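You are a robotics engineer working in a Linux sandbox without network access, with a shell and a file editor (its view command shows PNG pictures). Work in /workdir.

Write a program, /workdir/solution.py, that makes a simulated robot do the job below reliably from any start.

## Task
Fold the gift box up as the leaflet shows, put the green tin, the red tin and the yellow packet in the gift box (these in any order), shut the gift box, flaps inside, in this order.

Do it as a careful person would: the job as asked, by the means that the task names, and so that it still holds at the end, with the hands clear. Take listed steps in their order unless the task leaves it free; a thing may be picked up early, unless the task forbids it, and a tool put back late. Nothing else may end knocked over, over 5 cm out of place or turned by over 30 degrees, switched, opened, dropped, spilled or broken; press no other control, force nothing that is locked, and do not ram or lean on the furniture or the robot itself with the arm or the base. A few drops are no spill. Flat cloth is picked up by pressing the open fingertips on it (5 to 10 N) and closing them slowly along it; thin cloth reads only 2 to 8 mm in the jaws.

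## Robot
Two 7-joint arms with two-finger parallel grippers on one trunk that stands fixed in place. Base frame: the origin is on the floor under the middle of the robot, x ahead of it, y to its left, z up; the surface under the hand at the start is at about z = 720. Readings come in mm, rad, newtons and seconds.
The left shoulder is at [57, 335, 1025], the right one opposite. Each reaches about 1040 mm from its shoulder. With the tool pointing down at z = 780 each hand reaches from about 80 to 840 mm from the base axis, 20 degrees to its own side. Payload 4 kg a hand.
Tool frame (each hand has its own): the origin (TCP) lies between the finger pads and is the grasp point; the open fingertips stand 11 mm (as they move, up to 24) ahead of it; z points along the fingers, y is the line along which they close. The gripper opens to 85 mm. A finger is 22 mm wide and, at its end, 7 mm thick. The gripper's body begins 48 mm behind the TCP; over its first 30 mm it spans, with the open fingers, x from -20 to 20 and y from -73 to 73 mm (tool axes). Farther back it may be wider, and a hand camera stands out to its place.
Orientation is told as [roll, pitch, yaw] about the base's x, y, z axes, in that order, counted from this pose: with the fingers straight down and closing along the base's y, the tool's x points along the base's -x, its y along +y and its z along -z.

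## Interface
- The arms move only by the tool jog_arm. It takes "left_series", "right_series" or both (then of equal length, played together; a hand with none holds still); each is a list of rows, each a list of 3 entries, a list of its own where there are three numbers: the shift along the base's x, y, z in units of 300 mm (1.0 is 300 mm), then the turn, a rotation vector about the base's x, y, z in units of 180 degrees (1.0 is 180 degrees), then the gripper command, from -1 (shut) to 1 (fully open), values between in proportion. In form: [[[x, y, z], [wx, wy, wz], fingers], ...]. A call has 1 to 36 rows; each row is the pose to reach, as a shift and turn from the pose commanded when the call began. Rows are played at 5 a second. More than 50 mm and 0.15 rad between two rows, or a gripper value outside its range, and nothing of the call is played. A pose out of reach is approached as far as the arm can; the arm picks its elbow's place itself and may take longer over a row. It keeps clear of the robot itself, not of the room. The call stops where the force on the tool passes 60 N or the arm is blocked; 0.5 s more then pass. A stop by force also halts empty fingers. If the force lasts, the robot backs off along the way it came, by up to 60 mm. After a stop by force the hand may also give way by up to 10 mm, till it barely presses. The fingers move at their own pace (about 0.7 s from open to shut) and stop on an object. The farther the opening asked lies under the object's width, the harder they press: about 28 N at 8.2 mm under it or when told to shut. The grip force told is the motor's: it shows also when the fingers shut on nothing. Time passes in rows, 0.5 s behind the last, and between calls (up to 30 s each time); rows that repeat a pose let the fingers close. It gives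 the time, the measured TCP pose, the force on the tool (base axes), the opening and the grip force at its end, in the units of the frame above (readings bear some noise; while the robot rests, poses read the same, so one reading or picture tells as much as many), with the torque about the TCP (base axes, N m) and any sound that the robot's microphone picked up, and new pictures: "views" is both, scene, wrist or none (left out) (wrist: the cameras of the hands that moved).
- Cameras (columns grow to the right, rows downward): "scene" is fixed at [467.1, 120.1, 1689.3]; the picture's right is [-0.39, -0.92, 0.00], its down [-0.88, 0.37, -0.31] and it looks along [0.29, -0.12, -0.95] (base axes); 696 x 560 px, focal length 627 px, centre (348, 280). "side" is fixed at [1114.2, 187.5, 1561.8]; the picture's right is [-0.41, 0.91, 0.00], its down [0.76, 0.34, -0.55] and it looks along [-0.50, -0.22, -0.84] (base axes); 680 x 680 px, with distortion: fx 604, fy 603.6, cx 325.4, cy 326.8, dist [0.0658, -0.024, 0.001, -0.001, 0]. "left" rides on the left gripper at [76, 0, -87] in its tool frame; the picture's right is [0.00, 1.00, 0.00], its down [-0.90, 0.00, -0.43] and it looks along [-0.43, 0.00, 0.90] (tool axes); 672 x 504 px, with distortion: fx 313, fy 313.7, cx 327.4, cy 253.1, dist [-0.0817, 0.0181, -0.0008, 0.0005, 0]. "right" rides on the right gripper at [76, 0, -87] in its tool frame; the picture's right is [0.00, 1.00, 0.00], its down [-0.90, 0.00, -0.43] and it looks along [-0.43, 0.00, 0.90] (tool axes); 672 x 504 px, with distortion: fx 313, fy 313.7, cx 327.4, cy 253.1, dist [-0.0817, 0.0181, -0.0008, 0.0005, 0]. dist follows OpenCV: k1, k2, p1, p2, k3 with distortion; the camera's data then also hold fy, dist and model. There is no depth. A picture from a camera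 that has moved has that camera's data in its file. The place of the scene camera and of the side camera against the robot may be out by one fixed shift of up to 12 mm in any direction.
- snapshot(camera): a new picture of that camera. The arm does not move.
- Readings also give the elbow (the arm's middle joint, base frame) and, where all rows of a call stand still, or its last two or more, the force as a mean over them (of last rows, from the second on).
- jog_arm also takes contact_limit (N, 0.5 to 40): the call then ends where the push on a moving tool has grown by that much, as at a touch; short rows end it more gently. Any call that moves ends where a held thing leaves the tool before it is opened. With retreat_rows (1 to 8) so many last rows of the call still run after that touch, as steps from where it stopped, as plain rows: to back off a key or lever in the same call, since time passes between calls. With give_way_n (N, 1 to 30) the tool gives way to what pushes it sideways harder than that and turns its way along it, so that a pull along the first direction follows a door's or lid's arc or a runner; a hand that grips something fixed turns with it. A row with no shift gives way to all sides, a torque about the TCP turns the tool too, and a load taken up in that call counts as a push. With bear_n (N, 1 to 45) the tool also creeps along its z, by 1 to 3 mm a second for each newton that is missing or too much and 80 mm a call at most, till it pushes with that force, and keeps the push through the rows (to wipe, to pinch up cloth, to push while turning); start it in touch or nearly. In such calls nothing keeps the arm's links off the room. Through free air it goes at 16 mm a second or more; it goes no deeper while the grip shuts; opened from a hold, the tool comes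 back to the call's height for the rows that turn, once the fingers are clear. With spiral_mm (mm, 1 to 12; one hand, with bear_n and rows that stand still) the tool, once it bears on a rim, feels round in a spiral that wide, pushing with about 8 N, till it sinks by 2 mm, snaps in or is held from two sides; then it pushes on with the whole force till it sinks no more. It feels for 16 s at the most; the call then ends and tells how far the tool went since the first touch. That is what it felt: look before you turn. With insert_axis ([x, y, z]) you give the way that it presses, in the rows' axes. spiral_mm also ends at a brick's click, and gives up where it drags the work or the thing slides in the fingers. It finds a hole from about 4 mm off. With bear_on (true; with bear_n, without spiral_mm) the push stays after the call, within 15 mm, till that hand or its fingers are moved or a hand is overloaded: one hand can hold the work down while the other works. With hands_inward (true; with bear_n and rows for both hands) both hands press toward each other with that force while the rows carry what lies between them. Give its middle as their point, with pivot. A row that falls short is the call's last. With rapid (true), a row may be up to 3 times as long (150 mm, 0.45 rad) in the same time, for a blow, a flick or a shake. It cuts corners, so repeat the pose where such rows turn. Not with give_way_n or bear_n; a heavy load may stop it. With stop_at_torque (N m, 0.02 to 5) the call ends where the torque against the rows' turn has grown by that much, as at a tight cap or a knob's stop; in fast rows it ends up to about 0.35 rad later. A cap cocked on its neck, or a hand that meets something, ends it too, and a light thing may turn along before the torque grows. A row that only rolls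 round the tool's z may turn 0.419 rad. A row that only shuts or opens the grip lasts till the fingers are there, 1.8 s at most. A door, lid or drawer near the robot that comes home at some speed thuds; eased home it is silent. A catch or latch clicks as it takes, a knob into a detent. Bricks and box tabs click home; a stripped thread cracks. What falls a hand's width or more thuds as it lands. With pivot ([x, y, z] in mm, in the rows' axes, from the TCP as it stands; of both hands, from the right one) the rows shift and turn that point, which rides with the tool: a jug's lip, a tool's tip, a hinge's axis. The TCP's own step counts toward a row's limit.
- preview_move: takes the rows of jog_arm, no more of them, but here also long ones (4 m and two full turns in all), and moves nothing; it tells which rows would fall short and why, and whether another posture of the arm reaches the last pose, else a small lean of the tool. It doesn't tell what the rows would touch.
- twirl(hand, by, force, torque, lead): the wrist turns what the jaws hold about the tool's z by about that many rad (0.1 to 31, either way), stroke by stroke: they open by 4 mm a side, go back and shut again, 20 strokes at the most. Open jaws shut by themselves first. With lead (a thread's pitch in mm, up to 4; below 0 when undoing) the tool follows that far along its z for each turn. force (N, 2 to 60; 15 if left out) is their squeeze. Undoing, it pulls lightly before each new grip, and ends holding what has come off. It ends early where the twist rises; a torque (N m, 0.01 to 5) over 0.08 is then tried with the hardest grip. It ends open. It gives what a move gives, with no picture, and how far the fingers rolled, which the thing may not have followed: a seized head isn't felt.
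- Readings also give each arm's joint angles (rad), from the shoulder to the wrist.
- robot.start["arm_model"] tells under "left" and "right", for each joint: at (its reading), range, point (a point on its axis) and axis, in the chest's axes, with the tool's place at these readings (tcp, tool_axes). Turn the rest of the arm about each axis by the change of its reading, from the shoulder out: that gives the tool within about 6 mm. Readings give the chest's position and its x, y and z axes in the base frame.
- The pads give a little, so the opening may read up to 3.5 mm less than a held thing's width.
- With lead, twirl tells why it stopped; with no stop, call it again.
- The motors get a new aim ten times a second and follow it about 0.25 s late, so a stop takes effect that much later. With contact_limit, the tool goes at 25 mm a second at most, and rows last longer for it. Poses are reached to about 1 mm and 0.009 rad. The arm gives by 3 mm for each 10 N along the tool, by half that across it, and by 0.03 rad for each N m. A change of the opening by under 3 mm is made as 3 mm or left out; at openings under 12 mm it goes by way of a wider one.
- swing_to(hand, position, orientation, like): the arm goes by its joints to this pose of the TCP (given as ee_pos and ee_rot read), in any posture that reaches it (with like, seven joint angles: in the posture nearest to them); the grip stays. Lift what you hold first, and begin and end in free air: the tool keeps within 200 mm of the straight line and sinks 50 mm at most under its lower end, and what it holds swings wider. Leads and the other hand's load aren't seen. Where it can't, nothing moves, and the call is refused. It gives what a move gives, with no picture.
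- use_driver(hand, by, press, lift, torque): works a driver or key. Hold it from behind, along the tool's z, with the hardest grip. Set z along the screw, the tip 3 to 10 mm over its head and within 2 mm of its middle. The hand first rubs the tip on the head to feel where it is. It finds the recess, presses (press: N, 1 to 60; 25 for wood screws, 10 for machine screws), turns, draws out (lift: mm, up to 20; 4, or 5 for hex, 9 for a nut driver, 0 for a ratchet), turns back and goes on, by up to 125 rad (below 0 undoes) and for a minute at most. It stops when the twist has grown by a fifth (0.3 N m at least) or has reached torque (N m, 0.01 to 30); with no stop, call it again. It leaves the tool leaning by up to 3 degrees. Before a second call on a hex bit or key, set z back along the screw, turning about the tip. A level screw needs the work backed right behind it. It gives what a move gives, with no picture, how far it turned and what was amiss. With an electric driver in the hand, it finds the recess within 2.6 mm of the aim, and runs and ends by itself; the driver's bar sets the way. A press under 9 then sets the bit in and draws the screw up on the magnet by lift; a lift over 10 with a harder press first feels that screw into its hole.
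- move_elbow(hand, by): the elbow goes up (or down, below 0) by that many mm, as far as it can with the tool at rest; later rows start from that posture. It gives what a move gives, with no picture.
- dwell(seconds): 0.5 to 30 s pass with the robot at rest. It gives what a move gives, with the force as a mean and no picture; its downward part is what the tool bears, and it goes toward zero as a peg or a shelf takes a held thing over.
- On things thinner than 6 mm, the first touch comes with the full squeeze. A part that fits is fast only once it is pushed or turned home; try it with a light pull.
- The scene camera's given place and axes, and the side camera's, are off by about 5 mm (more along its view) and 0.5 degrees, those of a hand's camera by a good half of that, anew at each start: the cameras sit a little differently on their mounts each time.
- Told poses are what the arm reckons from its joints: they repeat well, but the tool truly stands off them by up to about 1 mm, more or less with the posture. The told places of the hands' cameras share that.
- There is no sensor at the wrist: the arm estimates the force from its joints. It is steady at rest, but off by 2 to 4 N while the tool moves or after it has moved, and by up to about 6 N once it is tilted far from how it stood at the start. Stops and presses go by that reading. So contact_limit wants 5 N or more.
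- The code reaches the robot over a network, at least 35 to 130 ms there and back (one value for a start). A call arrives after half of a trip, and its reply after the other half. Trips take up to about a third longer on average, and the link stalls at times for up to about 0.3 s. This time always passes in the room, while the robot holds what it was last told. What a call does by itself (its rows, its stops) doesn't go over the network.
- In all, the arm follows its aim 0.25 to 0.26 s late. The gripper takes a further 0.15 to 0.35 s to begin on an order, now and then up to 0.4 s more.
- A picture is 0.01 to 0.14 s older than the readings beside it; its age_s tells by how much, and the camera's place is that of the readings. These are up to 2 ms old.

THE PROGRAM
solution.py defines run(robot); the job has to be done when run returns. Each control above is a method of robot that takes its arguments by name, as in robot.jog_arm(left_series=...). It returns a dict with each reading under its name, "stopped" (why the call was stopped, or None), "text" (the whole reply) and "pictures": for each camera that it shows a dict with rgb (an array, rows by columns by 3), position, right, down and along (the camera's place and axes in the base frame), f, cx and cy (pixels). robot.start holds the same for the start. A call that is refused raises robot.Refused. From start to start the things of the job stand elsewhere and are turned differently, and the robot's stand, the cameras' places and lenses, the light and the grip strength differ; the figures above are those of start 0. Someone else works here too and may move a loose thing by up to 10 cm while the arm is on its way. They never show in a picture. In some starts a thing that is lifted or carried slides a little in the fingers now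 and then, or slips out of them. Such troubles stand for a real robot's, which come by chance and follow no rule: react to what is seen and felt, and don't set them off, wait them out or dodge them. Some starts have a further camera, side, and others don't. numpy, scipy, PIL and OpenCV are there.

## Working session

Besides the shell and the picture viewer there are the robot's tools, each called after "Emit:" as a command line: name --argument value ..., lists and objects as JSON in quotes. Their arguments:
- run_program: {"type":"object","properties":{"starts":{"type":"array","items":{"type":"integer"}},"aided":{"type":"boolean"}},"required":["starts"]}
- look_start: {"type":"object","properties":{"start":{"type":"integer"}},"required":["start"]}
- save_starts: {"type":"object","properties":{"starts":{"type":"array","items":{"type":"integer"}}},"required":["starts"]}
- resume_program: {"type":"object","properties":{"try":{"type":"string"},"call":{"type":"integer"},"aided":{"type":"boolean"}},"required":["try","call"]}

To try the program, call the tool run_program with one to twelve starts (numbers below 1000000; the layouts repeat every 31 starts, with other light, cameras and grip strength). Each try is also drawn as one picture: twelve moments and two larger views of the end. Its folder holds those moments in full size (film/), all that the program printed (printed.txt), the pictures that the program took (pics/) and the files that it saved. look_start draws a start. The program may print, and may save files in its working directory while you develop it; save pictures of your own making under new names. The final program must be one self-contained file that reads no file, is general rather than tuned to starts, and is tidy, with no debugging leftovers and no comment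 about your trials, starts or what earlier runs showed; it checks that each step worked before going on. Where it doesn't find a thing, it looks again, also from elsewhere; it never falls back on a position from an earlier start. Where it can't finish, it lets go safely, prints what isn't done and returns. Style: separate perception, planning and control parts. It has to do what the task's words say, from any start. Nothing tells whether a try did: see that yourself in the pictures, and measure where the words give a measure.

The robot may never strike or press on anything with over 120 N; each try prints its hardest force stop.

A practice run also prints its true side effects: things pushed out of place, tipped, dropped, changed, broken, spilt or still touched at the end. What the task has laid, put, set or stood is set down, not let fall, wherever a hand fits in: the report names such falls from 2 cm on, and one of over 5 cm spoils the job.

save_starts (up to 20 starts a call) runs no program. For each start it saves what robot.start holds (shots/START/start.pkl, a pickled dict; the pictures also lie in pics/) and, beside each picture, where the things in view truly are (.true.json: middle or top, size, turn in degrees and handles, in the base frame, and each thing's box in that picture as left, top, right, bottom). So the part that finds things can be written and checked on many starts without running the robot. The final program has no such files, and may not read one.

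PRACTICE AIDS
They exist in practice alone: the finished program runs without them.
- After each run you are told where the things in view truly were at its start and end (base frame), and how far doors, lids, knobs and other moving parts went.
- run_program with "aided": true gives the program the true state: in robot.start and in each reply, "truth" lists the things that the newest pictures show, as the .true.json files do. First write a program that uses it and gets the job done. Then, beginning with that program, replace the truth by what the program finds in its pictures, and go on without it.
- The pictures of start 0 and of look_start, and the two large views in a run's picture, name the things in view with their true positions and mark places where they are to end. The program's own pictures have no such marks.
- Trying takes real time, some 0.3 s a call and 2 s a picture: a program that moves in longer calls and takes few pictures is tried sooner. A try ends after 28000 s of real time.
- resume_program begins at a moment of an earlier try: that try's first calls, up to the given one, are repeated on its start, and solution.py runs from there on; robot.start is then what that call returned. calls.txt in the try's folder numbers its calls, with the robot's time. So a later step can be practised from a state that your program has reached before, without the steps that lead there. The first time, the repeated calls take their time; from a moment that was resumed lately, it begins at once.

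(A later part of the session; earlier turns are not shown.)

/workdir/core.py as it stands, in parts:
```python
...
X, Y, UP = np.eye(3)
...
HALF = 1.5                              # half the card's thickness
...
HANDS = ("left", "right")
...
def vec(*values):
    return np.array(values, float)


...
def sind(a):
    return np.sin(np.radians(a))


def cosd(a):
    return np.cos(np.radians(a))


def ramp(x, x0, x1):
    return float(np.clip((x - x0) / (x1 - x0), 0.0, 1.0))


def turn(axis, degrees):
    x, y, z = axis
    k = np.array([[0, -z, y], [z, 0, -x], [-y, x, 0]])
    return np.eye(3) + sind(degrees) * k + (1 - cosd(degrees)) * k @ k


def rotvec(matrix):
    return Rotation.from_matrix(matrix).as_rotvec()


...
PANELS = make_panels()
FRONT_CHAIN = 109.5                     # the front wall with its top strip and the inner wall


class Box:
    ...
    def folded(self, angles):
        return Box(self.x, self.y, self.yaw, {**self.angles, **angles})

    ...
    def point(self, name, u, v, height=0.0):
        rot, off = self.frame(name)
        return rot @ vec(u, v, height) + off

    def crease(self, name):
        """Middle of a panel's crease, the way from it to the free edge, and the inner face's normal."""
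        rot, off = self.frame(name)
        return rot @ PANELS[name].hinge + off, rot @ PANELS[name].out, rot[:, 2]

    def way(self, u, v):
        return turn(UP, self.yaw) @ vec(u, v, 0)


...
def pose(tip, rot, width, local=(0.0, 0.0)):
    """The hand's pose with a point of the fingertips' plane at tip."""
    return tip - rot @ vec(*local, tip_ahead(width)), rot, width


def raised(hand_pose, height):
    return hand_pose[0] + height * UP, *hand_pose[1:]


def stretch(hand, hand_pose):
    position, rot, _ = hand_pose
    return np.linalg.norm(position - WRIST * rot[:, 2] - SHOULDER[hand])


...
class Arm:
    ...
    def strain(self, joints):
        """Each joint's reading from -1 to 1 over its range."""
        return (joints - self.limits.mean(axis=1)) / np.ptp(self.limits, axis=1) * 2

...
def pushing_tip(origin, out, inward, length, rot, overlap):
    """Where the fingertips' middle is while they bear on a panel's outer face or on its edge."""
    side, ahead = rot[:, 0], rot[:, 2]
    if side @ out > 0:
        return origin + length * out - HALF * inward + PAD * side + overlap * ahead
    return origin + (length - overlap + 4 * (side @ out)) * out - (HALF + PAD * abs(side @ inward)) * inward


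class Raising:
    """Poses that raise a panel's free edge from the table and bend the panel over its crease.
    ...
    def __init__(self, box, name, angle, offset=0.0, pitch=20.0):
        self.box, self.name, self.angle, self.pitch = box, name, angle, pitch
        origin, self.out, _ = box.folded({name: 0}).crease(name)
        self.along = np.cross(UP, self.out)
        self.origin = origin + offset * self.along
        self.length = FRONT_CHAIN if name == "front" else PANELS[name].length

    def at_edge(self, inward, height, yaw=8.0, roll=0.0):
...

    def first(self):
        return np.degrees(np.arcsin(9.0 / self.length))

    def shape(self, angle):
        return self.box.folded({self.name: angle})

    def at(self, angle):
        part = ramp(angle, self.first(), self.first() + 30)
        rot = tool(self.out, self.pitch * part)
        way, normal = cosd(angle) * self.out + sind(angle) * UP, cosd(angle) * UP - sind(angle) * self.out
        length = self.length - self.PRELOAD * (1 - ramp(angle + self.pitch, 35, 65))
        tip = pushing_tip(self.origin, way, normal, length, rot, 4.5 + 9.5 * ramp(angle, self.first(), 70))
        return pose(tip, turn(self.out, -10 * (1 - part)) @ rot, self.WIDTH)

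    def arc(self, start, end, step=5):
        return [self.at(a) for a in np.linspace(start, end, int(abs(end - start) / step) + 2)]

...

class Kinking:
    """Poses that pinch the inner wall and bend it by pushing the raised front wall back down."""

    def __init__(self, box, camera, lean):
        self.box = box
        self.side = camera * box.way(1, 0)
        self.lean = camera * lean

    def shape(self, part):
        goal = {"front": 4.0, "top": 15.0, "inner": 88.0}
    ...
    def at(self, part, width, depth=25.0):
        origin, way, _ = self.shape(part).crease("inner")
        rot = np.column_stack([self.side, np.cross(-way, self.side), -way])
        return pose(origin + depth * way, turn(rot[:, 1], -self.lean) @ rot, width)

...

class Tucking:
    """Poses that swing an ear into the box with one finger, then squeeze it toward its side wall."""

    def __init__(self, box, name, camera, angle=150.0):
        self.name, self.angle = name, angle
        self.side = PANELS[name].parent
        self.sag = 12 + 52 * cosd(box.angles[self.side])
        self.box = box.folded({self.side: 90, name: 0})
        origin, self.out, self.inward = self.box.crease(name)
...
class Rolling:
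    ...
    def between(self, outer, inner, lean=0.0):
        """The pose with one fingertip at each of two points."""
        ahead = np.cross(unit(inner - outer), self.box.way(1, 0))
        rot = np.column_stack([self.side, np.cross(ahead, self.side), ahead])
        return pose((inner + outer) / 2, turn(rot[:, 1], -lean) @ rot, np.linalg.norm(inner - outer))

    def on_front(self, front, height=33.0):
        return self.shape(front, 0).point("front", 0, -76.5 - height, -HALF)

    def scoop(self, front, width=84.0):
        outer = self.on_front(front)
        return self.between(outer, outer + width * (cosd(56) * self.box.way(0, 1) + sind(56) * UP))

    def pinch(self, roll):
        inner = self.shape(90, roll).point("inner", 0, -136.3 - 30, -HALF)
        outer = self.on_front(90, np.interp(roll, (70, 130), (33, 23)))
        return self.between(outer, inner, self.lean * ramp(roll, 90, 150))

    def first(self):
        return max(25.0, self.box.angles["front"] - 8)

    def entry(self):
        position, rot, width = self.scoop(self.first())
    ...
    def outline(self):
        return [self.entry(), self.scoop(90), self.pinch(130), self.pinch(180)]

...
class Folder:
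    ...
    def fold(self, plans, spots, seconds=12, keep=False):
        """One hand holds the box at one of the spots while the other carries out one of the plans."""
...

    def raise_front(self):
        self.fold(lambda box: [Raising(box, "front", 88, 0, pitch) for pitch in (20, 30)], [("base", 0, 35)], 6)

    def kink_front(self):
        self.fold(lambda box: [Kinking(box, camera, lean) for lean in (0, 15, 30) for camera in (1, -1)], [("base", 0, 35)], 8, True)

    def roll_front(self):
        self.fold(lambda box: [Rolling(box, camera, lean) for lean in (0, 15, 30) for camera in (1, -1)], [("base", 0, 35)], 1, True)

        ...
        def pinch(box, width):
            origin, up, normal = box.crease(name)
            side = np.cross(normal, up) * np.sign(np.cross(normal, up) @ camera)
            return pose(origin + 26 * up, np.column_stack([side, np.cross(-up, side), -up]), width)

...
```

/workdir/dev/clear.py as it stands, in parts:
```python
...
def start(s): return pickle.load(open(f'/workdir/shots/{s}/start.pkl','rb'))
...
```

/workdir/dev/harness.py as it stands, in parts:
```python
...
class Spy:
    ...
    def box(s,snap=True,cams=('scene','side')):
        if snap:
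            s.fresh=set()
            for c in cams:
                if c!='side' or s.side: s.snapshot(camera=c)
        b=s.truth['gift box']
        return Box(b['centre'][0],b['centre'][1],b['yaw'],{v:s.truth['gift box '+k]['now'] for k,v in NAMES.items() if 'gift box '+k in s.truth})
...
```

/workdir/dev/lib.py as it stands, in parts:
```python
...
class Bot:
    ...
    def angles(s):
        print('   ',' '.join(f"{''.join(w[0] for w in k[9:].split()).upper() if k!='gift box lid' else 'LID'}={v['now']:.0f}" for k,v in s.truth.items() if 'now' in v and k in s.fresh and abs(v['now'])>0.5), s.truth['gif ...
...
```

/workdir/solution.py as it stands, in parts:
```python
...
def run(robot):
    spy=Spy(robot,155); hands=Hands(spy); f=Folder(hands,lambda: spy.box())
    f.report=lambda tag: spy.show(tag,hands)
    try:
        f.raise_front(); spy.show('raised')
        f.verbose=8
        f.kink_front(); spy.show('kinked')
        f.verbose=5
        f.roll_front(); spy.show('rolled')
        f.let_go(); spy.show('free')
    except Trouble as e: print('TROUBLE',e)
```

View /workdir/runs/022_start22/film.png

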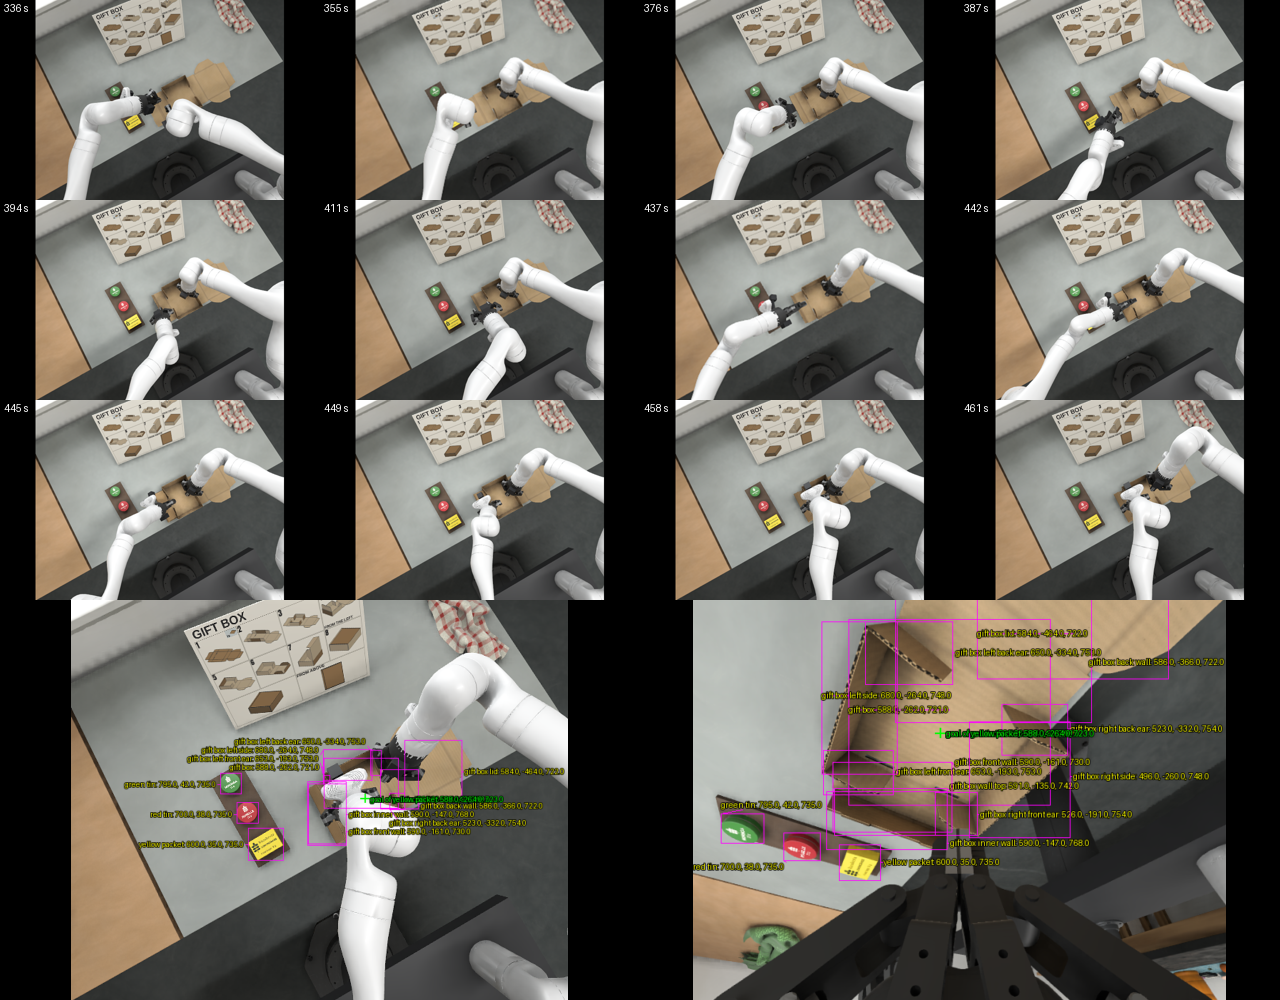

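```bash
cd /workdir && python - <<'E'
s=open('core.py').read()
s=s.replace('''        self.length = FRONT_CHAIN if name == "front" else PANELS[name].length
''','''        self.length = PANELS[name].length
''')
s=s.replace('''class Kinking:
''','''class Ploughing(Raising):
    """Raising for the front wall: the finger lifts the inner wall's edge, then goes on under it."""

    def __init__(self, box, angle, pitch):
        super().__init__(box, "front", angle, 0.0, pitch)
        self.wall = Raising(box, "front", angle, 0.0, pitch)
        self.length = FRONT_CHAIN

    def bend(self):
        return (self.arc(self.first() + 4, 20) + list(blend(self.at(20), self.wall.at(35), 8))
                + self.wall.arc(35, self.angle))

    def release(self):
        back = self.wall.arc(self.angle, 45, 10)
        return back + [(back[-1][0] + 40 * self.out + 70 * UP, *back[-1][1:])]

    def outline(self):
        return [self.entry(), self.at(20), self.wall.at(self.angle), self.release()[-1]]


class Kinking:
''')
s=s.replace('''def stretch(hand, hand_pose):''','''def blend(start, end, count):
    """Even steps from one pose to another."""
    twist = rotvec(end[1] @ start[1].T)
    for part in np.arange(1, count + 1) / count:
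        yield (start[0] + part * (end[0] - start[0]), Rotation.from_rotvec(part * twist).as_matrix() @ start[1],
               start[2] + part * (end[2] - start[2]))


def stretch(hand, hand_pose):''')
s=s.replace('''    def scoop(self, front, width=84.0):
        outer = self.on_front(front)
        return self.between(outer, outer + width * (cosd(56) * self.box.way(0, 1) + sind(56) * UP))
''','''    def scoop(self, outer, width=84.0):
        return self.between(outer, outer + width * (cosd(56) * self.box.way(0, 1) + sind(56) * UP))
''')
s=s.replace('''    def first(self):
        return max(25.0, self.box.angles["front"] - 8)

    def entry(self):
        position, rot, width = self.scoop(self.first())
        return position - 55 * rot[:, 2], rot, width

    def bend(self):
        return ([self.scoop(front) for front in np.linspace(self.first(), 90, 8)]
                + [self.scoop(90, width) for width in (75, 65, 58, 58)] + [self.pinch(roll) for roll in range(70, 181, 5)])
''','''    def low(self):
        return self.scoop(self.box.point("base", 0, -76.5 - 58, 12))

    def entry(self):
        position, rot, width = self.low()
        return position - 35 * rot[:, 2], rot, width

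    def bend(self):
        return ([self.low()] + [self.scoop(self.on_front(front)) for front in range(30, 91, 10)]
                + [self.scoop(self.on_front(90), width) for width in (75, 65, 58, 58)]
                + [self.pinch(roll) for roll in range(70, 181, 5)])
''')
s=s.replace("return [self.entry(), self.scoop(90), self.pinch(130), self.pinch(180)]","return [self.entry(), self.scoop(self.on_front(90)), self.pinch(130), self.pinch(180)]")
s=s.replace('''[Raising(box, "front", 88, 0, pitch) for pitch in (20, 30)], [("base", 0, 35)], 6)''','''[Ploughing(box, 92, pitch) for pitch in (30, 38)], [("base", 0, 35)], 10)''')
open('core.py','w').write(s)
s=open('solution.py').read()
s=s.replace("        f.raise_front()","        f.verbose=7\n        f.raise_front()").replace("f.verbose=8","f.verbose=0")
open('solution.py','w').write(s)
E
cat solution.py
```

```text
import sys; sys.path.insert(0,'/workdir/dev')
from harness import *
def run(robot):
    spy=Spy(robot,155); hands=Hands(spy); f=Folder(hands,lambda: spy.box())
    f.report=lambda tag: spy.show(tag,hands)
    try:
        f.verbose=7
        f.raise_front(); spy.show('raised')
        f.verbose=0
        f.kink_front(); spy.show('kinked')
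        f.verbose=5
        f.roll_front(); spy.show('rolled')
        f.let_go(); spy.show('free')
    except Trouble as e: print('TROUBLE',e)
```

Emit:
resume_program --try "019_start22" --call 155 --aided true

```text
start 22: the program ran to its end; ended at 481 s after 102 calls; force stops 0; side effects: none; picture: runs/023_start22/film.png
truly, at the start (base frame, mm): gift box middle [664.0, -268.0, 721.0], turned 163.0 degrees; green tin middle [795.0, 42.0, 735.0], turned -88.0 degrees; gift box inside top [664.0, -270.0, 723.0], turned 163.0 degrees; red tin middle [700.0, 38.0, 735.0], turned -88.0 degrees; yellow packet middle [600.0, 35.0, 735.0], turned -88.0 degrees; gift box right back ear middle [526.0, -333.0, 721.0], turned to 0.0 degrees (shut 90.0, open 0.0); gift box right side middle [556.0, -235.0, 721.0], turned to -0.0 degrees (shut 90.0, open 0.0); gift box right lid wing middle [507.0, -434.0, 721.0], turned to 0.0 degrees (shut 90.0, open 0.0); narrow parts board middle [695.0, 38.0, 723.0], turned -88.0 degrees; gift box back wall middle [634.0, -367.0, 721.0], turned to -0.0 degrees (shut 90.0, open 0.0); gift box right front ear middle [586.0, -137.0, 721.0], turned to -0.0 degrees (shut 90.0, open 0.0); gift box lid middle [606.0, -461.0, 721.0], turned to 0.0 degrees (shut 90.0, open 0.0); gift box front wall middle [694.0, -169.0, 721.0], turned to -0.0 degrees (shut 90.0, open 0.0); gift box wall top middle [703.0, -141.0, 721.0], turned to -0.0 degrees (shut 90.0, open 0.0); gift box lid flap middle [579.0, -550.0, 721.0], turned to 0.0 degrees (shut 90.0, open 0.0); gift box left back ear middle [743.0, -399.0, 721.0], turned to 0.0 degrees (shut 90.0, open 0.0)
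truly, at the end (base frame, mm): gift box middle [591.0, -265.0, 721.0], turned 178.0 degrees; green tin middle [795.0, 42.0, 735.0], turned -88.0 degrees; gift box inside top [591.0, -267.0, 723.0], turned 178.0 degrees; red tin middle [700.0, 38.0, 735.0], turned -88.0 degrees; yellow packet middle [600.0, 35.0, 735.0], turned -88.0 degrees; gift box inner wall middle [596.0, -139.0, 758.0], turned to 27.7 degrees (shut 90.0, open 0.0); gift box right front ear middle [531.0, -193.0, 753.0], turned to 96.0 degrees (shut 90.0, open 0.0); gift box left back ear middle [651.0, -338.0, 753.0], turned to 94.9 degrees (shut 90.0, open 0.0); gift box right back ear middle [526.0, -334.0, 753.0], turned to 94.8 degrees (shut 90.0, open 0.0); gift box left front ear middle [656.0, -197.0, 753.0], turned to 94.1 degrees (shut 90.0, open 0.0); gift box wall top middle [596.0, -135.0, 729.0], turned to 67.9 degrees (shut 90.0, open 0.0); gift box front wall middle [595.0, -162.0, 724.0], turned to 4.4 degrees (shut 90.0, open 0.0); gift box left side middle [682.0, -269.0, 748.0], turned to 79.7 degrees (shut 90.0, open 0.0); gift box right side middle [500.0, -262.0, 748.0], turned to 79.1 degrees (shut 90.0, open 0.0); gift box back wall middle [587.0, -369.0, 722.0], turned to 0.1 degrees (shut 90.0, open 0.0); gift box lid middle [584.0, -467.0, 722.0], turned to -0.1 degrees (shut 90.0, open 0.0)
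truly, parts that move: gift box right back ear turns from 90 (shut) to 0 (open) degrees: 0 at the start, 0 to 94.9 on the way, 94.8 at the end; gift box right side turns from 90 (shut) to 0 (open) degrees: -0 at the start, -0 to 79.3 on the way, 79.1 at the end; gift box right lid wing turns from 90 (shut) to 0 (open) degrees: 0 at the start, 0 to 0 on the way, 0 at the end; gift box back wall turns from 90 (shut) to 0 (open) degrees: -0 at the start, -0.1 to 0.2 on the way, 0.1 at the end; gift box right front ear turns from 90 (shut) to 0 (open) degrees: -0 at the start, -0 to 96.1 on the way, 96 at the end; gift box lid turns from 90 (shut) to 0 (open) degrees: 0 at the start, -0.2 to 0.1 on the way, -0.1 at the end; gift box front wall turns from 90 (shut) to 0 (open) degrees: -0 at the start, -0 to 7.9 on the way, 4.4 at the end; gift box wall top turns from 90 (shut) to 0 (open) degrees: -0 at the start, -0 to 117.4 on the way, 67.9 at the end
71] 0: 588,-260,179 t0 NS=79 FS=80 NBE=95 FBE=95 NFE=96 FFE=94 front=3 top=2 inner=2 | l F=1,9,3 e=2,8,-1 | r F=-3,-1,34 e=5,1,20
[174] 7: 588,-260,179 t0 NS=79 FS=80 NBE=95 FBE=95 NFE=96 FFE=94 front=8 top=9 inner=9 | l F=1,9,1 e=2,6,-1 | r F=-3,-1,34 e=5,1,20
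[177] 14: 589,-261,179 t0 NS=79 FS=80 NBE=95 FBE=95 NFE=96 FFE=94 front=4 top=39 inner=58 | l F=0,10,4 e=3,7,-0 | r F=-3,-1,34 e=5,-0,20
[180] 21: 589,-262,179 t0 NS=79 FS=80 NBE=95 FBE=95 NFE=96 FFE=94 front=7 top=90 inner=48 | l F=1,5,0 e=0,2,-1 | r F=-3,-1,34 e=5,-0,20
[183] 28: 589,-262,179 t0 NS=79 FS=80 NBE=95 FBE=95 NFE=96 FFE=94 front=6 top=96 inner=48 | l F=2,3,1 e=0,1,0 | r F=-3,-0,34 e=5,-0,20
[186] bent: 589,-261,179 t0 NS=79 FS=80 NBE=95 FBE=95 NFE=96 FFE=94 front=6 top=96 inner=48 | l F=2,3,0 e=0,1,-0 | r F=-3,-1,34 e=5,-0,20
[190] raised: 589,-261,179 t0 NS=79 FS=80 NBE=95 FBE=95 NFE=96 FFE=94 top=56 inner=28
share 42 (4, 'left') [ 592. -297.  749.] lean 10.0
[208] bent: 589,-261,179 t0 NS=79 FS=80 NBE=95 FBE=95 NFE=96 FFE=94 top=64 inner=40 | l F=3,-4,1 e=0,-3,2 | r F=-2,2,32 e=6,2,20
[212] kinked: 589,-261,179 t0 NS=79 FS=80 NBE=95 FBE=95 NFE=96 FFE=94 front=4 top=55 inner=26
share 32 (3, 'left') [ 592. -303.  749.] lean 20.0
[228] 0: 591,-266,178 t0 NS=79 FS=80 NBE=95 FBE=95 NFE=96 FFE=94 front=4 top=107 inner=40 | l F=2,3,1 e=0,1,1 | r F=-0,-2,30 e=6,-4,18
[231] 5: 591,-266,178 t0 NS=79 FS=80 NBE=95 FBE=95 NFE=96 FFE=94 front=3 top=108 inner=44 | l F=2,2,1 e=0,0,1 | r F=-0,-2,30 e=6,-4,18
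[234] 10: 591,-266,178 t0 NS=79 FS=80 NBE=95 FBE=95 NFE=96 FFE=94 front=2 top=109 inner=45 | l F=0,1,2 e=0,1,1 | r F=-0,-2,29 e=6,-4,18
[237] 15: 591,-266,178 t0 NS=79 FS=80 NBE=95 FBE=95 NFE=96 FFE=94 front=3 top=112 inner=46 | l F=3,2,2 e=-0,0,1 | r F=-0,-2,30 e=6,-4,18
[240] 20: 591,-266,178 t0 NS=79 FS=80 NBE=95 FBE=95 NFE=96 FFE=94 front=2 top=116 inner=46 | l F=3,1,1 e=0,1,1 | r F=-1,-2,30 e=6,-4,18
[243] 25: 591,-266,178 t0 NS=79 FS=80 NBE=95 FBE=95 NFE=96 FFE=94 front=2 top=117 inner=46 | l F=2,1,2 e=-1,-0,1 | r F=-0,-1,29 e=6,-3,18
[246] 30: 591,-266,178 t0 NS=79 FS=80 NBE=95 FBE=95 NFE=96 FFE=94 front=4 top=117 inner=45 | l F=-1,4,1 e=-0,1,0 | r F=-0,-2,30 e=6,-3,18
[249] bent: 591,-265,178 t0 NS=79 FS=80 NBE=95 FBE=95 NFE=96 FFE=94 front=4 top=117 inner=45 | l F=-0,4,1 e=-0,0,1 | r F=-0,-1,29 e=6,-3,18
[253] rolled: 591,-265,178 t0 NS=79 FS=80 NBE=95 FBE=95 NFE=96 FFE=94 front=4 top=68 inner=28
[257] free: 591,-265,178 t0 NS=79 FS=80 NBE=95 FBE=95 NFE=96 FFE=94 front=4 top=68 inner=28
```

```bash
cd /workdir && python - <<'E'
s=open('core.py').read()
old=s[s.index("class Ploughing(Raising):"):s.index("class Kinking:")]
new='''class Ploughing(Raising):
    """Raising for the front wall: the finger lifts the inner wall's edge, then goes in under it."""

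    def __init__(self, box, angle, pitch):
        super().__init__(box, "front", angle)
        self.wall = Raising(box, "front", angle, 0.0, pitch)
        self.length = FRONT_CHAIN

    def bend(self):
        position, rot, width = self.wall.at(40)
        low = position + 10 * self.out - 12 * UP, rot, width
        return (self.arc(self.first() + 4, 85) + self.arc(75, 35, 10) + [(low[0] + 35 * self.out, rot, width), low]
                + self.wall.arc(40, self.angle))

    def release(self):
        back = self.wall.arc(self.angle, 45, 10)
        return back + [(back[-1][0] + 40 * self.out + 70 * UP, *back[-1][1:])]

    def outline(self):
        return [self.entry(), self.at(85), self.at(35), self.wall.at(self.angle), self.release()[-1]]


'''
s=s.replace(old,new)
old=s[s.index("def blend(start"):s.index("def stretch(")]
s=s.replace(old,'')
open('core.py','w').write(s)
E
sed -i 's/f.verbose=7/f.verbose=9/' solution.py
```

```text
(no output)
```

Emit:
resume_program --try "019_start22" --call 155 --aided true

```text
start 22: the program ran to its end; ended at 471 s after 99 calls; force stops 0; side effects: none; picture: runs/024_start22/film.png
truly, at the start (base frame, mm): gift box middle [664.0, -268.0, 721.0], turned 163.0 degrees; green tin middle [795.0, 42.0, 735.0], turned -88.0 degrees; gift box inside top [664.0, -270.0, 723.0], turned 163.0 degrees; red tin middle [700.0, 38.0, 735.0], turned -88.0 degrees; yellow packet middle [600.0, 35.0, 735.0], turned -88.0 degrees; gift box right back ear middle [526.0, -333.0, 721.0], turned to 0.0 degrees (shut 90.0, open 0.0); gift box right side middle [556.0, -235.0, 721.0], turned to -0.0 degrees (shut 90.0, open 0.0); gift box right lid wing middle [507.0, -434.0, 721.0], turned to 0.0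 degrees (shut 90.0, open 0.0); narrow parts board middle [695.0, 38.0, 723.0], turned -88.0 degrees; gift box back wall middle [634.0, -367.0, 721.0], turned to -0.0 degrees (shut 90.0, open 0.0); gift box right front ear middle [586.0, -137.0, 721.0], turned to -0.0 degrees (shut 90.0, open 0.0); gift box lid middle [606.0, -461.0, 721.0], turned to 0.0 degrees (shut 90.0, open 0.0); gift box front wall middle [694.0, -169.0, 721.0], turned to -0.0 degrees (shut 90.0, open 0.0); gift box wall top middle [703.0, -141.0, 721.0], turned to -0.0 degrees (shut 90.0, open 0.0); gift box lid flap middle [579.0, -550.0, 721.0], turned to 0.0 degrees (shut 90.0, open 0.0); gift box left back ear middle [743.0, -399.0, 721.0], turned to 0.0 degrees (shut 90.0, open 0.0)
truly, at the end (base frame, mm): gift box middle [588.0, -261.0, 721.0], turned 179.0 degrees; green tin middle [795.0, 42.0, 735.0], turned -88.0 degrees; gift box inside top [588.0, -262.0, 723.0], turned 179.0 degrees; red tin middle [700.0, 38.0, 735.0], turned -88.0 degrees; yellow packet middle [600.0, 35.0, 735.0], turned -88.0 degrees; gift box inner wall middle [590.0, -165.0, 788.0], turned to 63.5 degrees (shut 90.0, open 0.0); gift box wall top middle [590.0, -149.0, 766.0], turned to 17.1 degrees (shut 90.0, open 0.0); gift box right front ear middle [527.0, -186.0, 753.0], turned to 88.0 degrees (shut 90.0, open 0.0); gift box front wall middle [590.0, -167.0, 742.0], turned to 50.6 degrees (shut 90.0, open 0.0); gift box left back ear middle [650.0, -332.0, 753.0], turned to 94.9 degrees (shut 90.0, open 0.0); gift box left front ear middle [652.0, -187.0, 753.0], turned to 88.1 degrees (shut 90.0, open 0.0); gift box right back ear middle [525.0, -331.0, 753.0], turned to 94.8 degrees (shut 90.0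, open 0.0); gift box left side middle [680.0, -262.0, 748.0], turned to 79.9 degrees (shut 90.0, open 0.0); gift box right side middle [497.0, -260.0, 748.0], turned to 79.3 degrees (shut 90.0, open 0.0); gift box back wall middle [587.0, -364.0, 722.0], turned to 0.1 degrees (shut 90.0, open 0.0); gift box lid middle [586.0, -462.0, 722.0], turned to -0.1 degrees (shut 90.0, open 0.0)
truly, parts that move: gift box right back ear turns from 90 (shut) to 0 (open) degrees: 0 at the start, 0 to 94.9 on the way, 94.8 at the end; gift box right side turns from 90 (shut) to 0 (open) degrees: -0 at the start, -0 to 84.4 on the way, 79.3 at the end; gift box right lid wing turns from 90 (shut) to 0 (open) degrees: 0 at the start, 0 to 0 on the way, 0 at the end; gift box back wall turns from 90 (shut) to 0 (open) degrees: -0 at the start, -0.1 to 0.2 on the way, 0.1 at the end; gift box right front ear turns from 90 (shut) to 0 (open) degrees: -0 at the start, -0 to 99 on the way, 88 at the end; gift box lid turns from 90 (shut) to 0 (open) degrees: 0 at the start, -0.2 to 0.1 on the way, -0.1 at the end; gift box front wall turns from 90 (shut) to 0 (open) degrees: -0 at the start, -0 to 91.1 on the way, 50.6 at the end; gift box wall top turns from 90 (shut) to 0 (open) degrees: -0 at the start, -0 to 35 on the way, 17.1 at the end
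0,20
[175] 9: 588,-261,179 t0 NS=79 FS=80 NBE=95 FBE=95 NFE=96 FFE=94 front=18 top=28 inner=15 | l F=1,6,0 e=1,3,0 | r F=-1,-0,33 e=8,-0,20
[178] 18: 588,-261,179 t0 NS=79 FS=80 NBE=95 FBE=95 NFE=96 FFE=94 front=65 top=31 inner=10 | l F=0,2,1 e=-0,1,1 | r F=-2,-0,33 e=8,-0,20
[181] 27: 588,-261,179 t0 NS=79 FS=80 NBE=95 FBE=95 NFE=96 FFE=94 front=45 top=17 inner=2 | l F=1,2,-1 e=-1,-0,1 | r F=-0,-1,33 e=8,-0,20
[184] 36: 588,-261,179 t0 NS=79 FS=80 NBE=95 FBE=95 NFE=96 FFE=94 front=81 top=14 inner=1 | l F=2,4,-2 e=0,1,-1 | r F=-1,-1,33 e=8,-0,20
[187] 45: 588,-261,179 t0 NS=79 FS=80 NBE=95 FBE=95 NFE=96 FFE=94 front=91 top=14 inner=1 | l F=0,4,-2 e=-0,1,-0 | r F=-0,-1,33 e=8,-0,20
[190] bent: 588,-261,179 t0 NS=79 FS=80 NBE=95 FBE=95 NFE=96 FFE=94 front=91 top=14 inner=1 | l F=0,4,-2 e=-0,1,-0 | r F=-1,-1,33 e=8,-0,20
[194] raised: 588,-261,179 t0 NS=79 FS=80 NBE=95 FBE=95 NFE=96 FFE=94 front=52 top=14 inner=1
kept 4 left
[204] bent: 588,-261,179 t0 NS=79 FS=80 NBE=95 FBE=95 NFE=96 FFE=94 front=3 top=32 inner=71 | l F=-0,2,4 e=-0,-0,1 | r F=-1,-1,32 e=8,-0,20
[208] kinked: 588,-261,179 t0 NS=79 FS=80 NBE=95 FBE=95 NFE=96 FFE=94 front=24 top=17 inner=40
share 32 (3, 'left') [ 591. -303.  749.] lean 20.0
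[225] 0: 589,-261,179 t0 NS=79 FS=80 NBE=95 FBE=95 NFE=96 FFE=94 front=58 top=17 inner=40 | l F=2,2,-2 e=-1,1,-1 | r F=1,0,32 e=8,1,20
[228] 5: 589,-261,179 t0 NS=79 FS=80 NBE=95 FBE=95 NFE=96 FFE=94 front=87 top=17 inner=40 | l F=0,5,-1 e=-1,1,1 | r F=1,0,32 e=8,1,20
[231] 10: 589,-261,179 t0 NS=79 FS=80 NBE=95 FBE=95 NFE=96 FFE=94 front=89 top=23 inner=52 | l F=1,2,2 e=0,0,2 | r F=1,0,32 e=8,1,20
[234] 15: 589,-261,179 t0 NS=80 FS=80 NBE=95 FBE=95 NFE=99 FFE=95 front=91 top=28 inner=64 | l F=2,1,5 e=0,-1,4 | r F=1,0,32 e=8,1,20
[237] 20: 589,-261,179 t0 NS=81 FS=80 NBE=95 FBE=95 NFE=98 FFE=94 front=91 top=23 inner=77 | l F=-3,5,17 e=1,-1,14 | r F=1,0,31 e=8,1,20
[240] 25: 589,-261,179 t0 NS=83 FS=81 NBE=95 FBE=95 NFE=93 FFE=91 front=90 top=17 inner=99 | l F=-3,3,20 e=0,-3,19 | r F=1,0,31 e=8,1,20
[243] 30: 589,-261,179 t0 NS=84 FS=83 NBE=95 FBE=95 NFE=90 FFE=90 front=89 top=23 inner=108 | l F=-2,0,20 e=-0,-7,20 | r F=1,0,32 e=8,1,20
[246] bent: 589,-261,179 t0 NS=84 FS=84 NBE=95 FBE=95 NFE=90 FFE=90 front=89 top=26 inner=113 | l F=-3,2,21 e=-0,-5,18 | r F=1,0,31 e=8,1,20
[250] rolled: 589,-261,179 t0 NS=79 FS=80 NBE=95 FBE=95 NFE=88 FFE=88 front=51 top=17 inner=64
[254] free: 588,-261,179 t0 NS=79 FS=80 NBE=95 FBE=95 NFE=88 FFE=88 front=51 top=17 inner=64
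```

```bash
cd /workdir && python - <<'E'
s=open('core.py').read()
old=s[s.index("class Ploughing(Raising):"):s.index("class Tucking:")]
new='''class Curling(Raising):
    """Raising for the inner wall. It is pushed near its foot, so that the top strip turns with it."""

    def __init__(self, box, pitch):
        super().__init__(box, "top", 140, 0.0, pitch)
        self.length += PANELS["inner"].length - TAB

    def overlap(self, angle):
        return super().overlap(angle) + 16 * ramp(angle, 70, 110)


class Lifting:
    """Poses that pinch the standing inner wall and lift the front wall with it."""

    def __init__(self, box, camera, lean):
        self.box = box
        self.side = camera * box.way(1, 0)
        self.lean = camera * lean

    def shape(self, front, upright):
        """The box with the inner wall at the angle upright to the table."""
        inner = self.box.angles["inner"]
        return self.box.folded({"front": front, "top": upright - front - inner})

    def at(self, front, upright, width, depth=25.0):
        origin, way, _ = self.shape(front, upright).crease("inner")
        rot = np.column_stack([self.side, np.cross(-way, self.side), -way])
        return pose(origin + depth * way, turn(rot[:, 1], -self.lean) @ rot, width)

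    def start(self):
        return self.box.angles["front"], sum(self.box.angles[n] for n in ("front", "top", "inner"))

    def entry(self):
        return self.at(*self.start(), 50, 75)

    def bend(self):
        return ([self.at(*self.start(), width) for width in (50, 35, 20, 8, 0, 0, 0, 0)]
                + [self.at(*angles, 0) for angles in np.linspace(self.start(), (55, 112), 12)])

    def release(self):
        return [self.at(35, 108, width) for width in (0, 30, 60, 60, 60)] + [raised(self.at(35, 108, 60), 60)]

    def outline(self):
        return [self.entry(), self.at(*self.start(), 50), self.at(55, 112, 0), self.release()[-1]]

    def shapes(self):
        return [self.shape(55, 112)]


'''
s=s.replace(old,new)
s=s.replace('''FRONT_CHAIN = 109.5                     # the front wall with its top strip and the inner wall
''','''TAB = 3.2                               # how far the inner wall's tabs stand out
''')
s=s.replace('''        tip = pushing_tip(self.origin, way, normal, length, rot, 4.5 + 9.5 * ramp(angle, self.first(), 70))
''','''        tip = pushing_tip(self.origin, way, normal, length, rot, self.overlap(angle))
''')
s=s.replace('''    def shape(self, angle):
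        return self.box.folded({self.name: angle})
''','''    def overlap(self, angle):
        return 4.5 + 9.5 * ramp(angle, self.first(), 70)

    def shape(self, angle):
        return self.box.folded({self.name: angle})
''')
old=s[s.index("    def raise_front(self):"):s.index("    def roll_front(self):")]
s=s.replace(old,'''    def curl_front(self):
        self.fold(lambda box: [Curling(box, pitch) for pitch in (20, 30)], [("base", 0, 35)], 8)

    def lift_front(self):
        self.fold(lambda box: [Lifting(box, camera, lean) for lean in (0, 15, 30) for camera in (1, -1)], [("base", 0, 35)], 5, True)

''')
open('core.py','w').write(s)
s=open('solution.py').read()
s=s.replace("f.raise_front()","f.curl_front()").replace("f.kink_front()","f.lift_front()")
open('solution.py','w').write(s)
E
```

```text
(no output)
```

Emit:
resume_program --try "019_start22" --call 155 --aided true

```text
start 22: the program ran to its end; ended at 452 s after 87 calls; force stops 0; side effects: gift box is still touched; gift box front is still touched; gift box inner is still touched; picture: runs/025_start22/film.png
truly, at the start (base frame, mm): gift box middle [664.0, -268.0, 721.0], turned 163.0 degrees; green tin middle [795.0, 42.0, 735.0], turned -88.0 degrees; gift box inside top [664.0, -270.0, 723.0], turned 163.0 degrees; red tin middle [700.0, 38.0, 735.0], turned -88.0 degrees; yellow packet middle [600.0, 35.0, 735.0], turned -88.0 degrees; gift box right back ear middle [526.0, -333.0, 721.0], turned to 0.0 degrees (shut 90.0, open 0.0); gift box right side middle [556.0, -235.0, 721.0], turned to -0.0 degrees (shut 90.0, open 0.0); gift box right lid wing middle [507.0, -434.0, 721.0], turned to 0.0 degrees (shut 90.0, open 0.0); narrow parts board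 middle [695.0, 38.0, 723.0], turned -88.0 degrees; gift box back wall middle [634.0, -367.0, 721.0], turned to -0.0 degrees (shut 90.0, open 0.0); gift box right front ear middle [586.0, -137.0, 721.0], turned to -0.0 degrees (shut 90.0, open 0.0); gift box lid middle [606.0, -461.0, 721.0], turned to 0.0 degrees (shut 90.0, open 0.0); gift box front wall middle [694.0, -169.0, 721.0], turned to -0.0 degrees (shut 90.0, open 0.0); gift box wall top middle [703.0, -141.0, 721.0], turned to -0.0 degrees (shut 90.0, open 0.0); gift box lid flap middle [579.0, -550.0, 721.0], turned to 0.0 degrees (shut 90.0, open 0.0); gift box left back ear middle [743.0, -399.0, 721.0], turned to 0.0 degrees (shut 90.0, open 0.0)
truly, at the end (base frame, mm): gift box middle [590.0, -262.0, 721.0], turned 179.0 degrees; green tin middle [795.0, 42.0, 735.0], turned -88.0 degrees; gift box inside top [590.0, -263.0, 723.0], turned 179.0 degrees; red tin middle [700.0, 38.0, 735.0], turned -88.0 degrees; yellow packet middle [600.0, 35.0, 735.0], turned -88.0 degrees; gift box wall top middle [591.0, -189.0, 775.0], turned to 85.3 degrees (shut 90.0, open 0.0); gift box inner wall middle [591.0, -219.0, 772.0], turned to 10.9 degrees (shut 90.0, open 0.0); gift box front wall middle [591.0, -185.0, 748.0], turned to 91.0 degrees (shut 90.0, open 0.0); gift box left back ear middle [646.0, -333.0, 748.0], turned to 94.9 degrees (shut 90.0, open 0.0); gift box back wall middle [588.0, -365.0, 721.0], turned to 0.3 degrees (shut 90.0, open 0.0); gift box right back ear middle [532.0, -331.0, 748.0], turned to 94.8 degrees (shut 90.0, open 0.0); gift box right front ear middle [533.0, -196.0, 748.0], turned to 107.5 degrees (shut 90.0, open 0.0); gift box left front ear middle [649.0, -197.0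, 748.0], turned to 105.8 degrees (shut 90.0, open 0.0); gift box left side middle [676.0, -263.0, 748.0], turned to 90.1 degrees (shut 90.0, open 0.0); gift box right side middle [504.0, -260.0, 748.0], turned to 90.3 degrees (shut 90.0, open 0.0); gift box lid middle [587.0, -463.0, 722.0], turned to -0.3 degrees (shut 90.0, open 0.0)
truly, parts that move: gift box right back ear turns from 90 (shut) to 0 (open) degrees: 0 at the start, 0 to 94.9 on the way, 94.8 at the end; gift box right side turns from 90 (shut) to 0 (open) degrees: -0 at the start, -0 to 91.5 on the way, 90.3 at the end; gift box right lid wing turns from 90 (shut) to 0 (open) degrees: 0 at the start, 0 to 0 on the way, 0 at the end; gift box back wall turns from 90 (shut) to 0 (open) degrees: -0 at the start, -0.1 to 0.3 on the way, 0.3 at the end; gift box right front ear turns from 90 (shut) to 0 (open) degrees: -0 at the start, -0 to 112.5 on the way, 107.5 at the end; gift box lid turns from 90 (shut) to 0 (open) degrees: 0 at the start, -0.3 to 0.1 on the way, -0.3 at the end; gift box front wall turns from 90 (shut) to 0 (open) degrees: -0 at the start, -0 to 91.2 on the way, 91 at the end; gift box wall top turns from 90 (shut) to 0 (open) degrees: -0 at the start, -0 to 131.3 on the way, 85.3 at the end
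t') [ 591. -292.  748.] lean 10.0
push 10.9
[171] 0: 588,-261,179 t0 NS=79 FS=80 NBE=95 FBE=95 NFE=96 FFE=94 front=3 top=2 inner=2 | l F=0,10,1 e=1,8,-1 | r F=-2,0,32 e=5,1,19
[174] 9: 589,-261,179 t0 NS=79 FS=80 NBE=95 FBE=95 NFE=96 FFE=94 front=8 top=19 inner=15 | l F=0,8,2 e=1,5,1 | r F=-2,-0,32 e=5,1,19
[177] 18: 589,-261,179 t0 NS=79 FS=80 NBE=95 FBE=95 NFE=96 FFE=94 front=20 top=37 inner=13 | l F=1,8,4 e=2,5,1 | r F=-2,-0,32 e=5,1,19
[180] 27: 589,-261,179 t0 NS=79 FS=80 NBE=95 FBE=95 NFE=96 FFE=94 front=12 top=124 inner=9 | l F=1,7,2 e=2,3,1 | r F=-2,-0,32 e=5,1,19
[183] 36: 589,-261,179 t0 NS=79 FS=80 NBE=95 FBE=95 NFE=96 FFE=94 front=10 top=131 inner=9 | l F=1,6,2 e=1,2,1 | r F=-2,-1,31 e=5,1,19
[186] bent: 589,-261,179 t0 NS=79 FS=80 NBE=95 FBE=95 NFE=96 FFE=94 front=9 top=131 inner=9 | l F=2,5,2 e=1,2,1 | r F=-2,-1,31 e=5,1,19
[190] raised: 589,-261,179 t0 NS=79 FS=80 NBE=95 FBE=95 NFE=96 FFE=94 front=6 top=78 inner=4
share 36 (4, 'left') [ 592. -303.  750.] lean 20.0
[207] bent: 589,-261,179 t0 NS=79 FS=80 NBE=95 FBE=95 NFE=96 FFE=94 front=54 top=56 inner=2 | l F=1,1,-2 e=0,1,-1 | r F=-3,2,32 e=5,2,19
[211] kinked: 589,-261,179 t0 NS=79 FS=80 NBE=95 FBE=95 NFE=96 FFE=94 front=28 top=70 inner=2
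kept 3 left
[220] 0: 590,-261,179 t0 NS=79 FS=80 NBE=95 FBE=95 NFE=96 FFE=94 front=55 top=70 inner=2 | l F=2,4,-2 e=-0,1,-0 | r F=-3,2,32 e=5,2,19
[223] 5: 590,-261,179 t0 NS=79 FS=80 NBE=95 FBE=95 NFE=100 FFE=99 front=85 top=68 inner=2 | l F=0,4,-1 e=0,1,1 | r F=-2,2,32 e=5,2,19
[226] 10: 590,-261,179 t0 NS=80 FS=80 NBE=95 FBE=95 NFE=100 FFE=99 front=86 top=67 inner=4 | l F=1,5,1 e=1,1,2 | r F=-2,2,31 e=5,2,19
[229] 15: 590,-261,179 t0 NS=84 FS=85 NBE=95 FBE=95 NFE=110 FFE=108 front=90 top=76 inner=7 | l F=1,1,5 e=1,-1,6 | r F=-2,2,32 e=5,2,19
[232] 20: 590,-261,179 t0 NS=91 FS=91 NBE=95 FBE=95 NFE=112 FFE=110 front=91 top=87 inner=9 | l F=-2,6,12 e=1,-1,11 | r F=-2,2,31 e=5,2,19
[235] 25: 590,-262,179 t0 NS=92 FS=91 NBE=95 FBE=95 NFE=112 FFE=110 front=91 top=84 inner=16 | l F=-4,5,21 e=1,-5,20 | r F=-2,2,30 e=5,2,19
[238] 30: 590,-262,179 t0 NS=92 FS=92 NBE=95 FBE=95 NFE=110 FFE=109 front=91 top=82 inner=20 | l F=-3,-1,26 e=1,-11,27 | r F=-2,2,31 e=5,1,19
[241] bent: 590,-262,179 t0 NS=92 FS=92 NBE=95 FBE=95 NFE=109 FFE=108 front=91 top=81 inner=23 | l F=-2,-2,25 e=1,-11,26 | r F=-2,2,31 e=5,1,19
TROUBLE left hand out of reach, approached as far as the arm can: row 1 (row 1: the arm can't take that pose from this posture; short by 0.0 mm and 0.052 rad)
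```

```bash
cd /workdir && tail -5 runs/025_start22/calls.txt | cut -c1-400; python - <<'E'
s=open('core.py').read()
old=s[s.index("    def pinch(self, roll):"):s.index("    def low(self):")]
new='''    def pinch(self, roll):
        """The inner finger stays far out, beyond the ears, and is aimed deep, since the arm gives."""
        depth = np.interp(roll, (70, 85, 140, 170), (33, 41, 41, 32))
        inner = self.shape(90, roll).point("inner", 0, -136.3 - depth, -HALF)
        outer = self.on_front(90, np.interp(roll, (70, 130), (33, 22)))
        deeper = np.interp(roll, (80, 110, 135, 160), (0, 9, 9, 3))
        return raised(self.between(outer, inner, self.lean * ramp(roll, 90, 150)), -deeper)

'''
s=s.replace(old,new)
s=s.replace('super().__init__(box, "top", 140, 0.0, pitch)','super().__init__(box, "top", 125, 0.0, pitch)')
s=s.replace('''        return super().overlap(angle) + 16 * ramp(angle, 70, 110)
''','''        return super().overlap(angle) + 6 * ramp(angle, 70, 110)
''')
open('core.py','w').write(s)
s=open('solution.py').read()
s=s.replace("f.verbose=9","f.verbose=0").replace("f.verbose=5","f.verbose=4").replace("print('TROUBLE',e)","print('TROUBLE',e,[hands.arms[h].strain(vec(*hands.reading[h+'_joint angles'])).round(2) for h in HANDS])")
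open('solution.py','w').write(s)
E
```

```text
238 448.1 s snapshot
239 449.7 s dwell
240 449.7 s snapshot
241 449.8 s snapshot
242 452.0 s jog_arm
```

Emit:
resume_program --try "019_start22" --call 155 --aided true

```text
start 22: the program ran to its end; ended at 446 s after 67 calls; force stops 0; side effects: gift box is still touched; gift box front is still touched; gift box inner is still touched; picture: runs/026_start22/film.png
truly, at the start (base frame, mm): gift box middle [664.0, -268.0, 721.0], turned 163.0 degrees; green tin middle [795.0, 42.0, 735.0], turned -88.0 degrees; gift box inside top [664.0, -270.0, 723.0], turned 163.0 degrees; red tin middle [700.0, 38.0, 735.0], turned -88.0 degrees; yellow packet middle [600.0, 35.0, 735.0], turned -88.0 degrees; gift box right back ear middle [526.0, -333.0, 721.0], turned to 0.0 degrees (shut 90.0, open 0.0); gift box right side middle [556.0, -235.0, 721.0], turned to -0.0 degrees (shut 90.0, open 0.0); gift box right lid wing middle [507.0, -434.0, 721.0], turned to 0.0 degrees (shut 90.0, open 0.0); narrow parts board middle [695.0, 38.0, 723.0], turned -88.0 degrees; gift box back wall middle [634.0, -367.0, 721.0], turned to -0.0 degrees (shut 90.0, open 0.0); gift box right front ear middle [586.0, -137.0, 721.0], turned to -0.0 degrees (shut 90.0, open 0.0); gift box lid middle [606.0, -461.0, 721.0], turned to 0.0 degrees (shut 90.0, open 0.0); gift box front wall middle [694.0, -169.0, 721.0], turned to -0.0 degrees (shut 90.0, open 0.0); gift box wall top middle [703.0, -141.0, 721.0], turned to -0.0 degrees (shut 90.0, open 0.0); gift box lid flap middle [579.0, -550.0, 721.0], turned to 0.0 degrees (shut 90.0, open 0.0); gift box left back ear middle [743.0, -399.0, 721.0], turned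 to 0.0 degrees (shut 90.0, open 0.0)
truly, at the end (base frame, mm): gift box middle [591.0, -262.0, 721.0], turned 179.0 degrees; green tin middle [795.0, 42.0, 735.0], turned -88.0 degrees; gift box inside top [591.0, -263.0, 723.0], turned 179.0 degrees; red tin middle [700.0, 38.0, 735.0], turned -88.0 degrees; yellow packet middle [600.0, 35.0, 735.0], turned -88.0 degrees; gift box inner wall middle [592.0, -207.0, 752.0], turned to 48.1 degrees (shut 90.0, open 0.0); gift box front wall middle [593.0, -185.0, 748.0], turned to 90.0 degrees (shut 90.0, open 0.0); gift box wall top middle [593.0, -189.0, 774.0], turned to 97.2 degrees (shut 90.0, open 0.0); gift box right front ear middle [535.0, -188.0, 748.0], turned to 91.6 degrees (shut 90.0, open 0.0); gift box left back ear middle [647.0, -334.0, 748.0], turned to 94.9 degrees (shut 90.0, open 0.0); gift box back wall middle [589.0, -365.0, 722.0], turned to 0.1 degrees (shut 90.0, open 0.0); gift box right back ear middle [533.0, -331.0, 748.0], turned to 94.8 degrees (shut 90.0, open 0.0); gift box left front ear middle [650.0, -190.0, 748.0], turned to 91.5 degrees (shut 90.0, open 0.0); gift box left side middle [677.0, -263.0, 748.0], turned to 90.2 degrees (shut 90.0, open 0.0); gift box right side middle [505.0, -260.0, 748.0], turned to 90.2 degrees (shut 90.0, open 0.0); gift box lid middle [587.0, -463.0, 722.0], turned to -0.1 degrees (shut 90.0, open 0.0)
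truly, parts that move: gift box right back ear turns from 90 (shut) to 0 (open) degrees: 0 at the start, 0 to 94.9 on the way, 94.8 at the end; gift box right side turns from 90 (shut) to 0 (open) degrees: -0 at the start, -0 to 91.5 on the way, 90.2 at the end; gift box right lid wing turns from 90 (shut) to 0 (open) degrees: 0 at the start, 0 to 0 on the way, 0 at the end; gift box back wall turns from 90 (shut) to 0 (open) degrees: -0 at the start, -0.1 to 0.3 on the way, 0.1 at the end; gift box right front ear turns from 90 (shut) to 0 (open) degrees: -0 at the start, -0 to 110.9 on the way, 91.6 at the end; gift box lid turns from 90 (shut) to 0 (open) degrees: 0 at the start, -0.3 to 0.1 on the way, -0.1 at the end; gift box front wall turns from 90 (shut) to 0 (open) degrees: -0 at the start, -0 to 91.1 on the way, 90 at the end; gift box wall top turns from 90 (shut) to 0 (open) degrees: -0 at the start, -0 to 110.3 on the way, 97.2 at the end
share 50 (0, 'left') [ 591. -292.  748.] lean 10.0
push 10.3
[172] bent: 589,-261,179 t0 NS=79 FS=80 NBE=95 FBE=95 NFE=96 FFE=94 front=12 top=110 inner=11 | l F=1,5,1 e=1,3,-1 | r F=-4,-1,33 e=5,0,19
[176] raised: 589,-261,179 t0 NS=79 FS=80 NBE=95 FBE=95 NFE=96 FFE=94 front=3 top=64 inner=4
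share 36 (4, 'left') [ 592. -303.  750.] lean 20.0
[193] bent: 590,-261,179 t0 NS=79 FS=80 NBE=95 FBE=95 NFE=96 FFE=94 front=54 top=55 inner=3 | l F=-2,1,-2 e=1,1,0 | r F=-2,2,31 e=6,1,18
[197] kinked: 590,-261,179 t0 NS=79 FS=80 NBE=95 FBE=95 NFE=96 FFE=94 front=28 top=64 inner=4
kept 5 left
[206] 0: 590,-261,179 t0 NS=79 FS=80 NBE=95 FBE=95 NFE=96 FFE=94 front=47 top=64 inner=4 | l F=2,2,-3 e=-0,1,-1 | r F=-2,2,31 e=6,1,18
[209] 4: 590,-261,179 t0 NS=79 FS=80 NBE=95 FBE=95 NFE=97 FFE=96 front=85 top=63 inner=4 | l F=1,5,-2 e=-0,1,0 | r F=-2,2,31 e=6,1,18
[212] 8: 590,-261,179 t0 NS=79 FS=80 NBE=95 FBE=95 NFE=98 FFE=97 front=87 top=58 inner=4 | l F=2,4,-1 e=-0,0,1 | r F=-2,2,31 e=6,1,18
[215] 12: 590,-261,179 t0 NS=82 FS=82 NBE=95 FBE=95 NFE=106 FFE=105 front=90 top=67 inner=7 | l F=-0,2,3 e=-0,-1,3 | r F=-2,2,31 e=6,1,18
[218] 16: 590,-261,179 t0 NS=90 FS=90 NBE=95 FBE=95 NFE=111 FFE=109 front=91 top=82 inner=12 | l F=-1,5,9 e=1,-1,8 | r F=-2,2,30 e=6,1,18
[221] 20: 590,-261,179 t0 NS=92 FS=91 NBE=95 FBE=95 NFE=105 FFE=105 front=91 top=69 inner=45 | l F=-7,10,24 e=1,-1,15 | r F=-1,1,29 e=6,1,18
[222] STOP stopped in row 4 (left hand): the held thing left the tool; the commanded pose is now the measured one
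TROUBLE stopped in row 4 (left hand): the held thing left the tool; the commanded pose is now the measured one [array([ 0.36,  0.5 ,  0.14, -0.11, -0.08,  0.27, -0.26]), array([-0.14,  0.5 , -0.21,  0.02,  0.11,  0.51, -0.22])]
```

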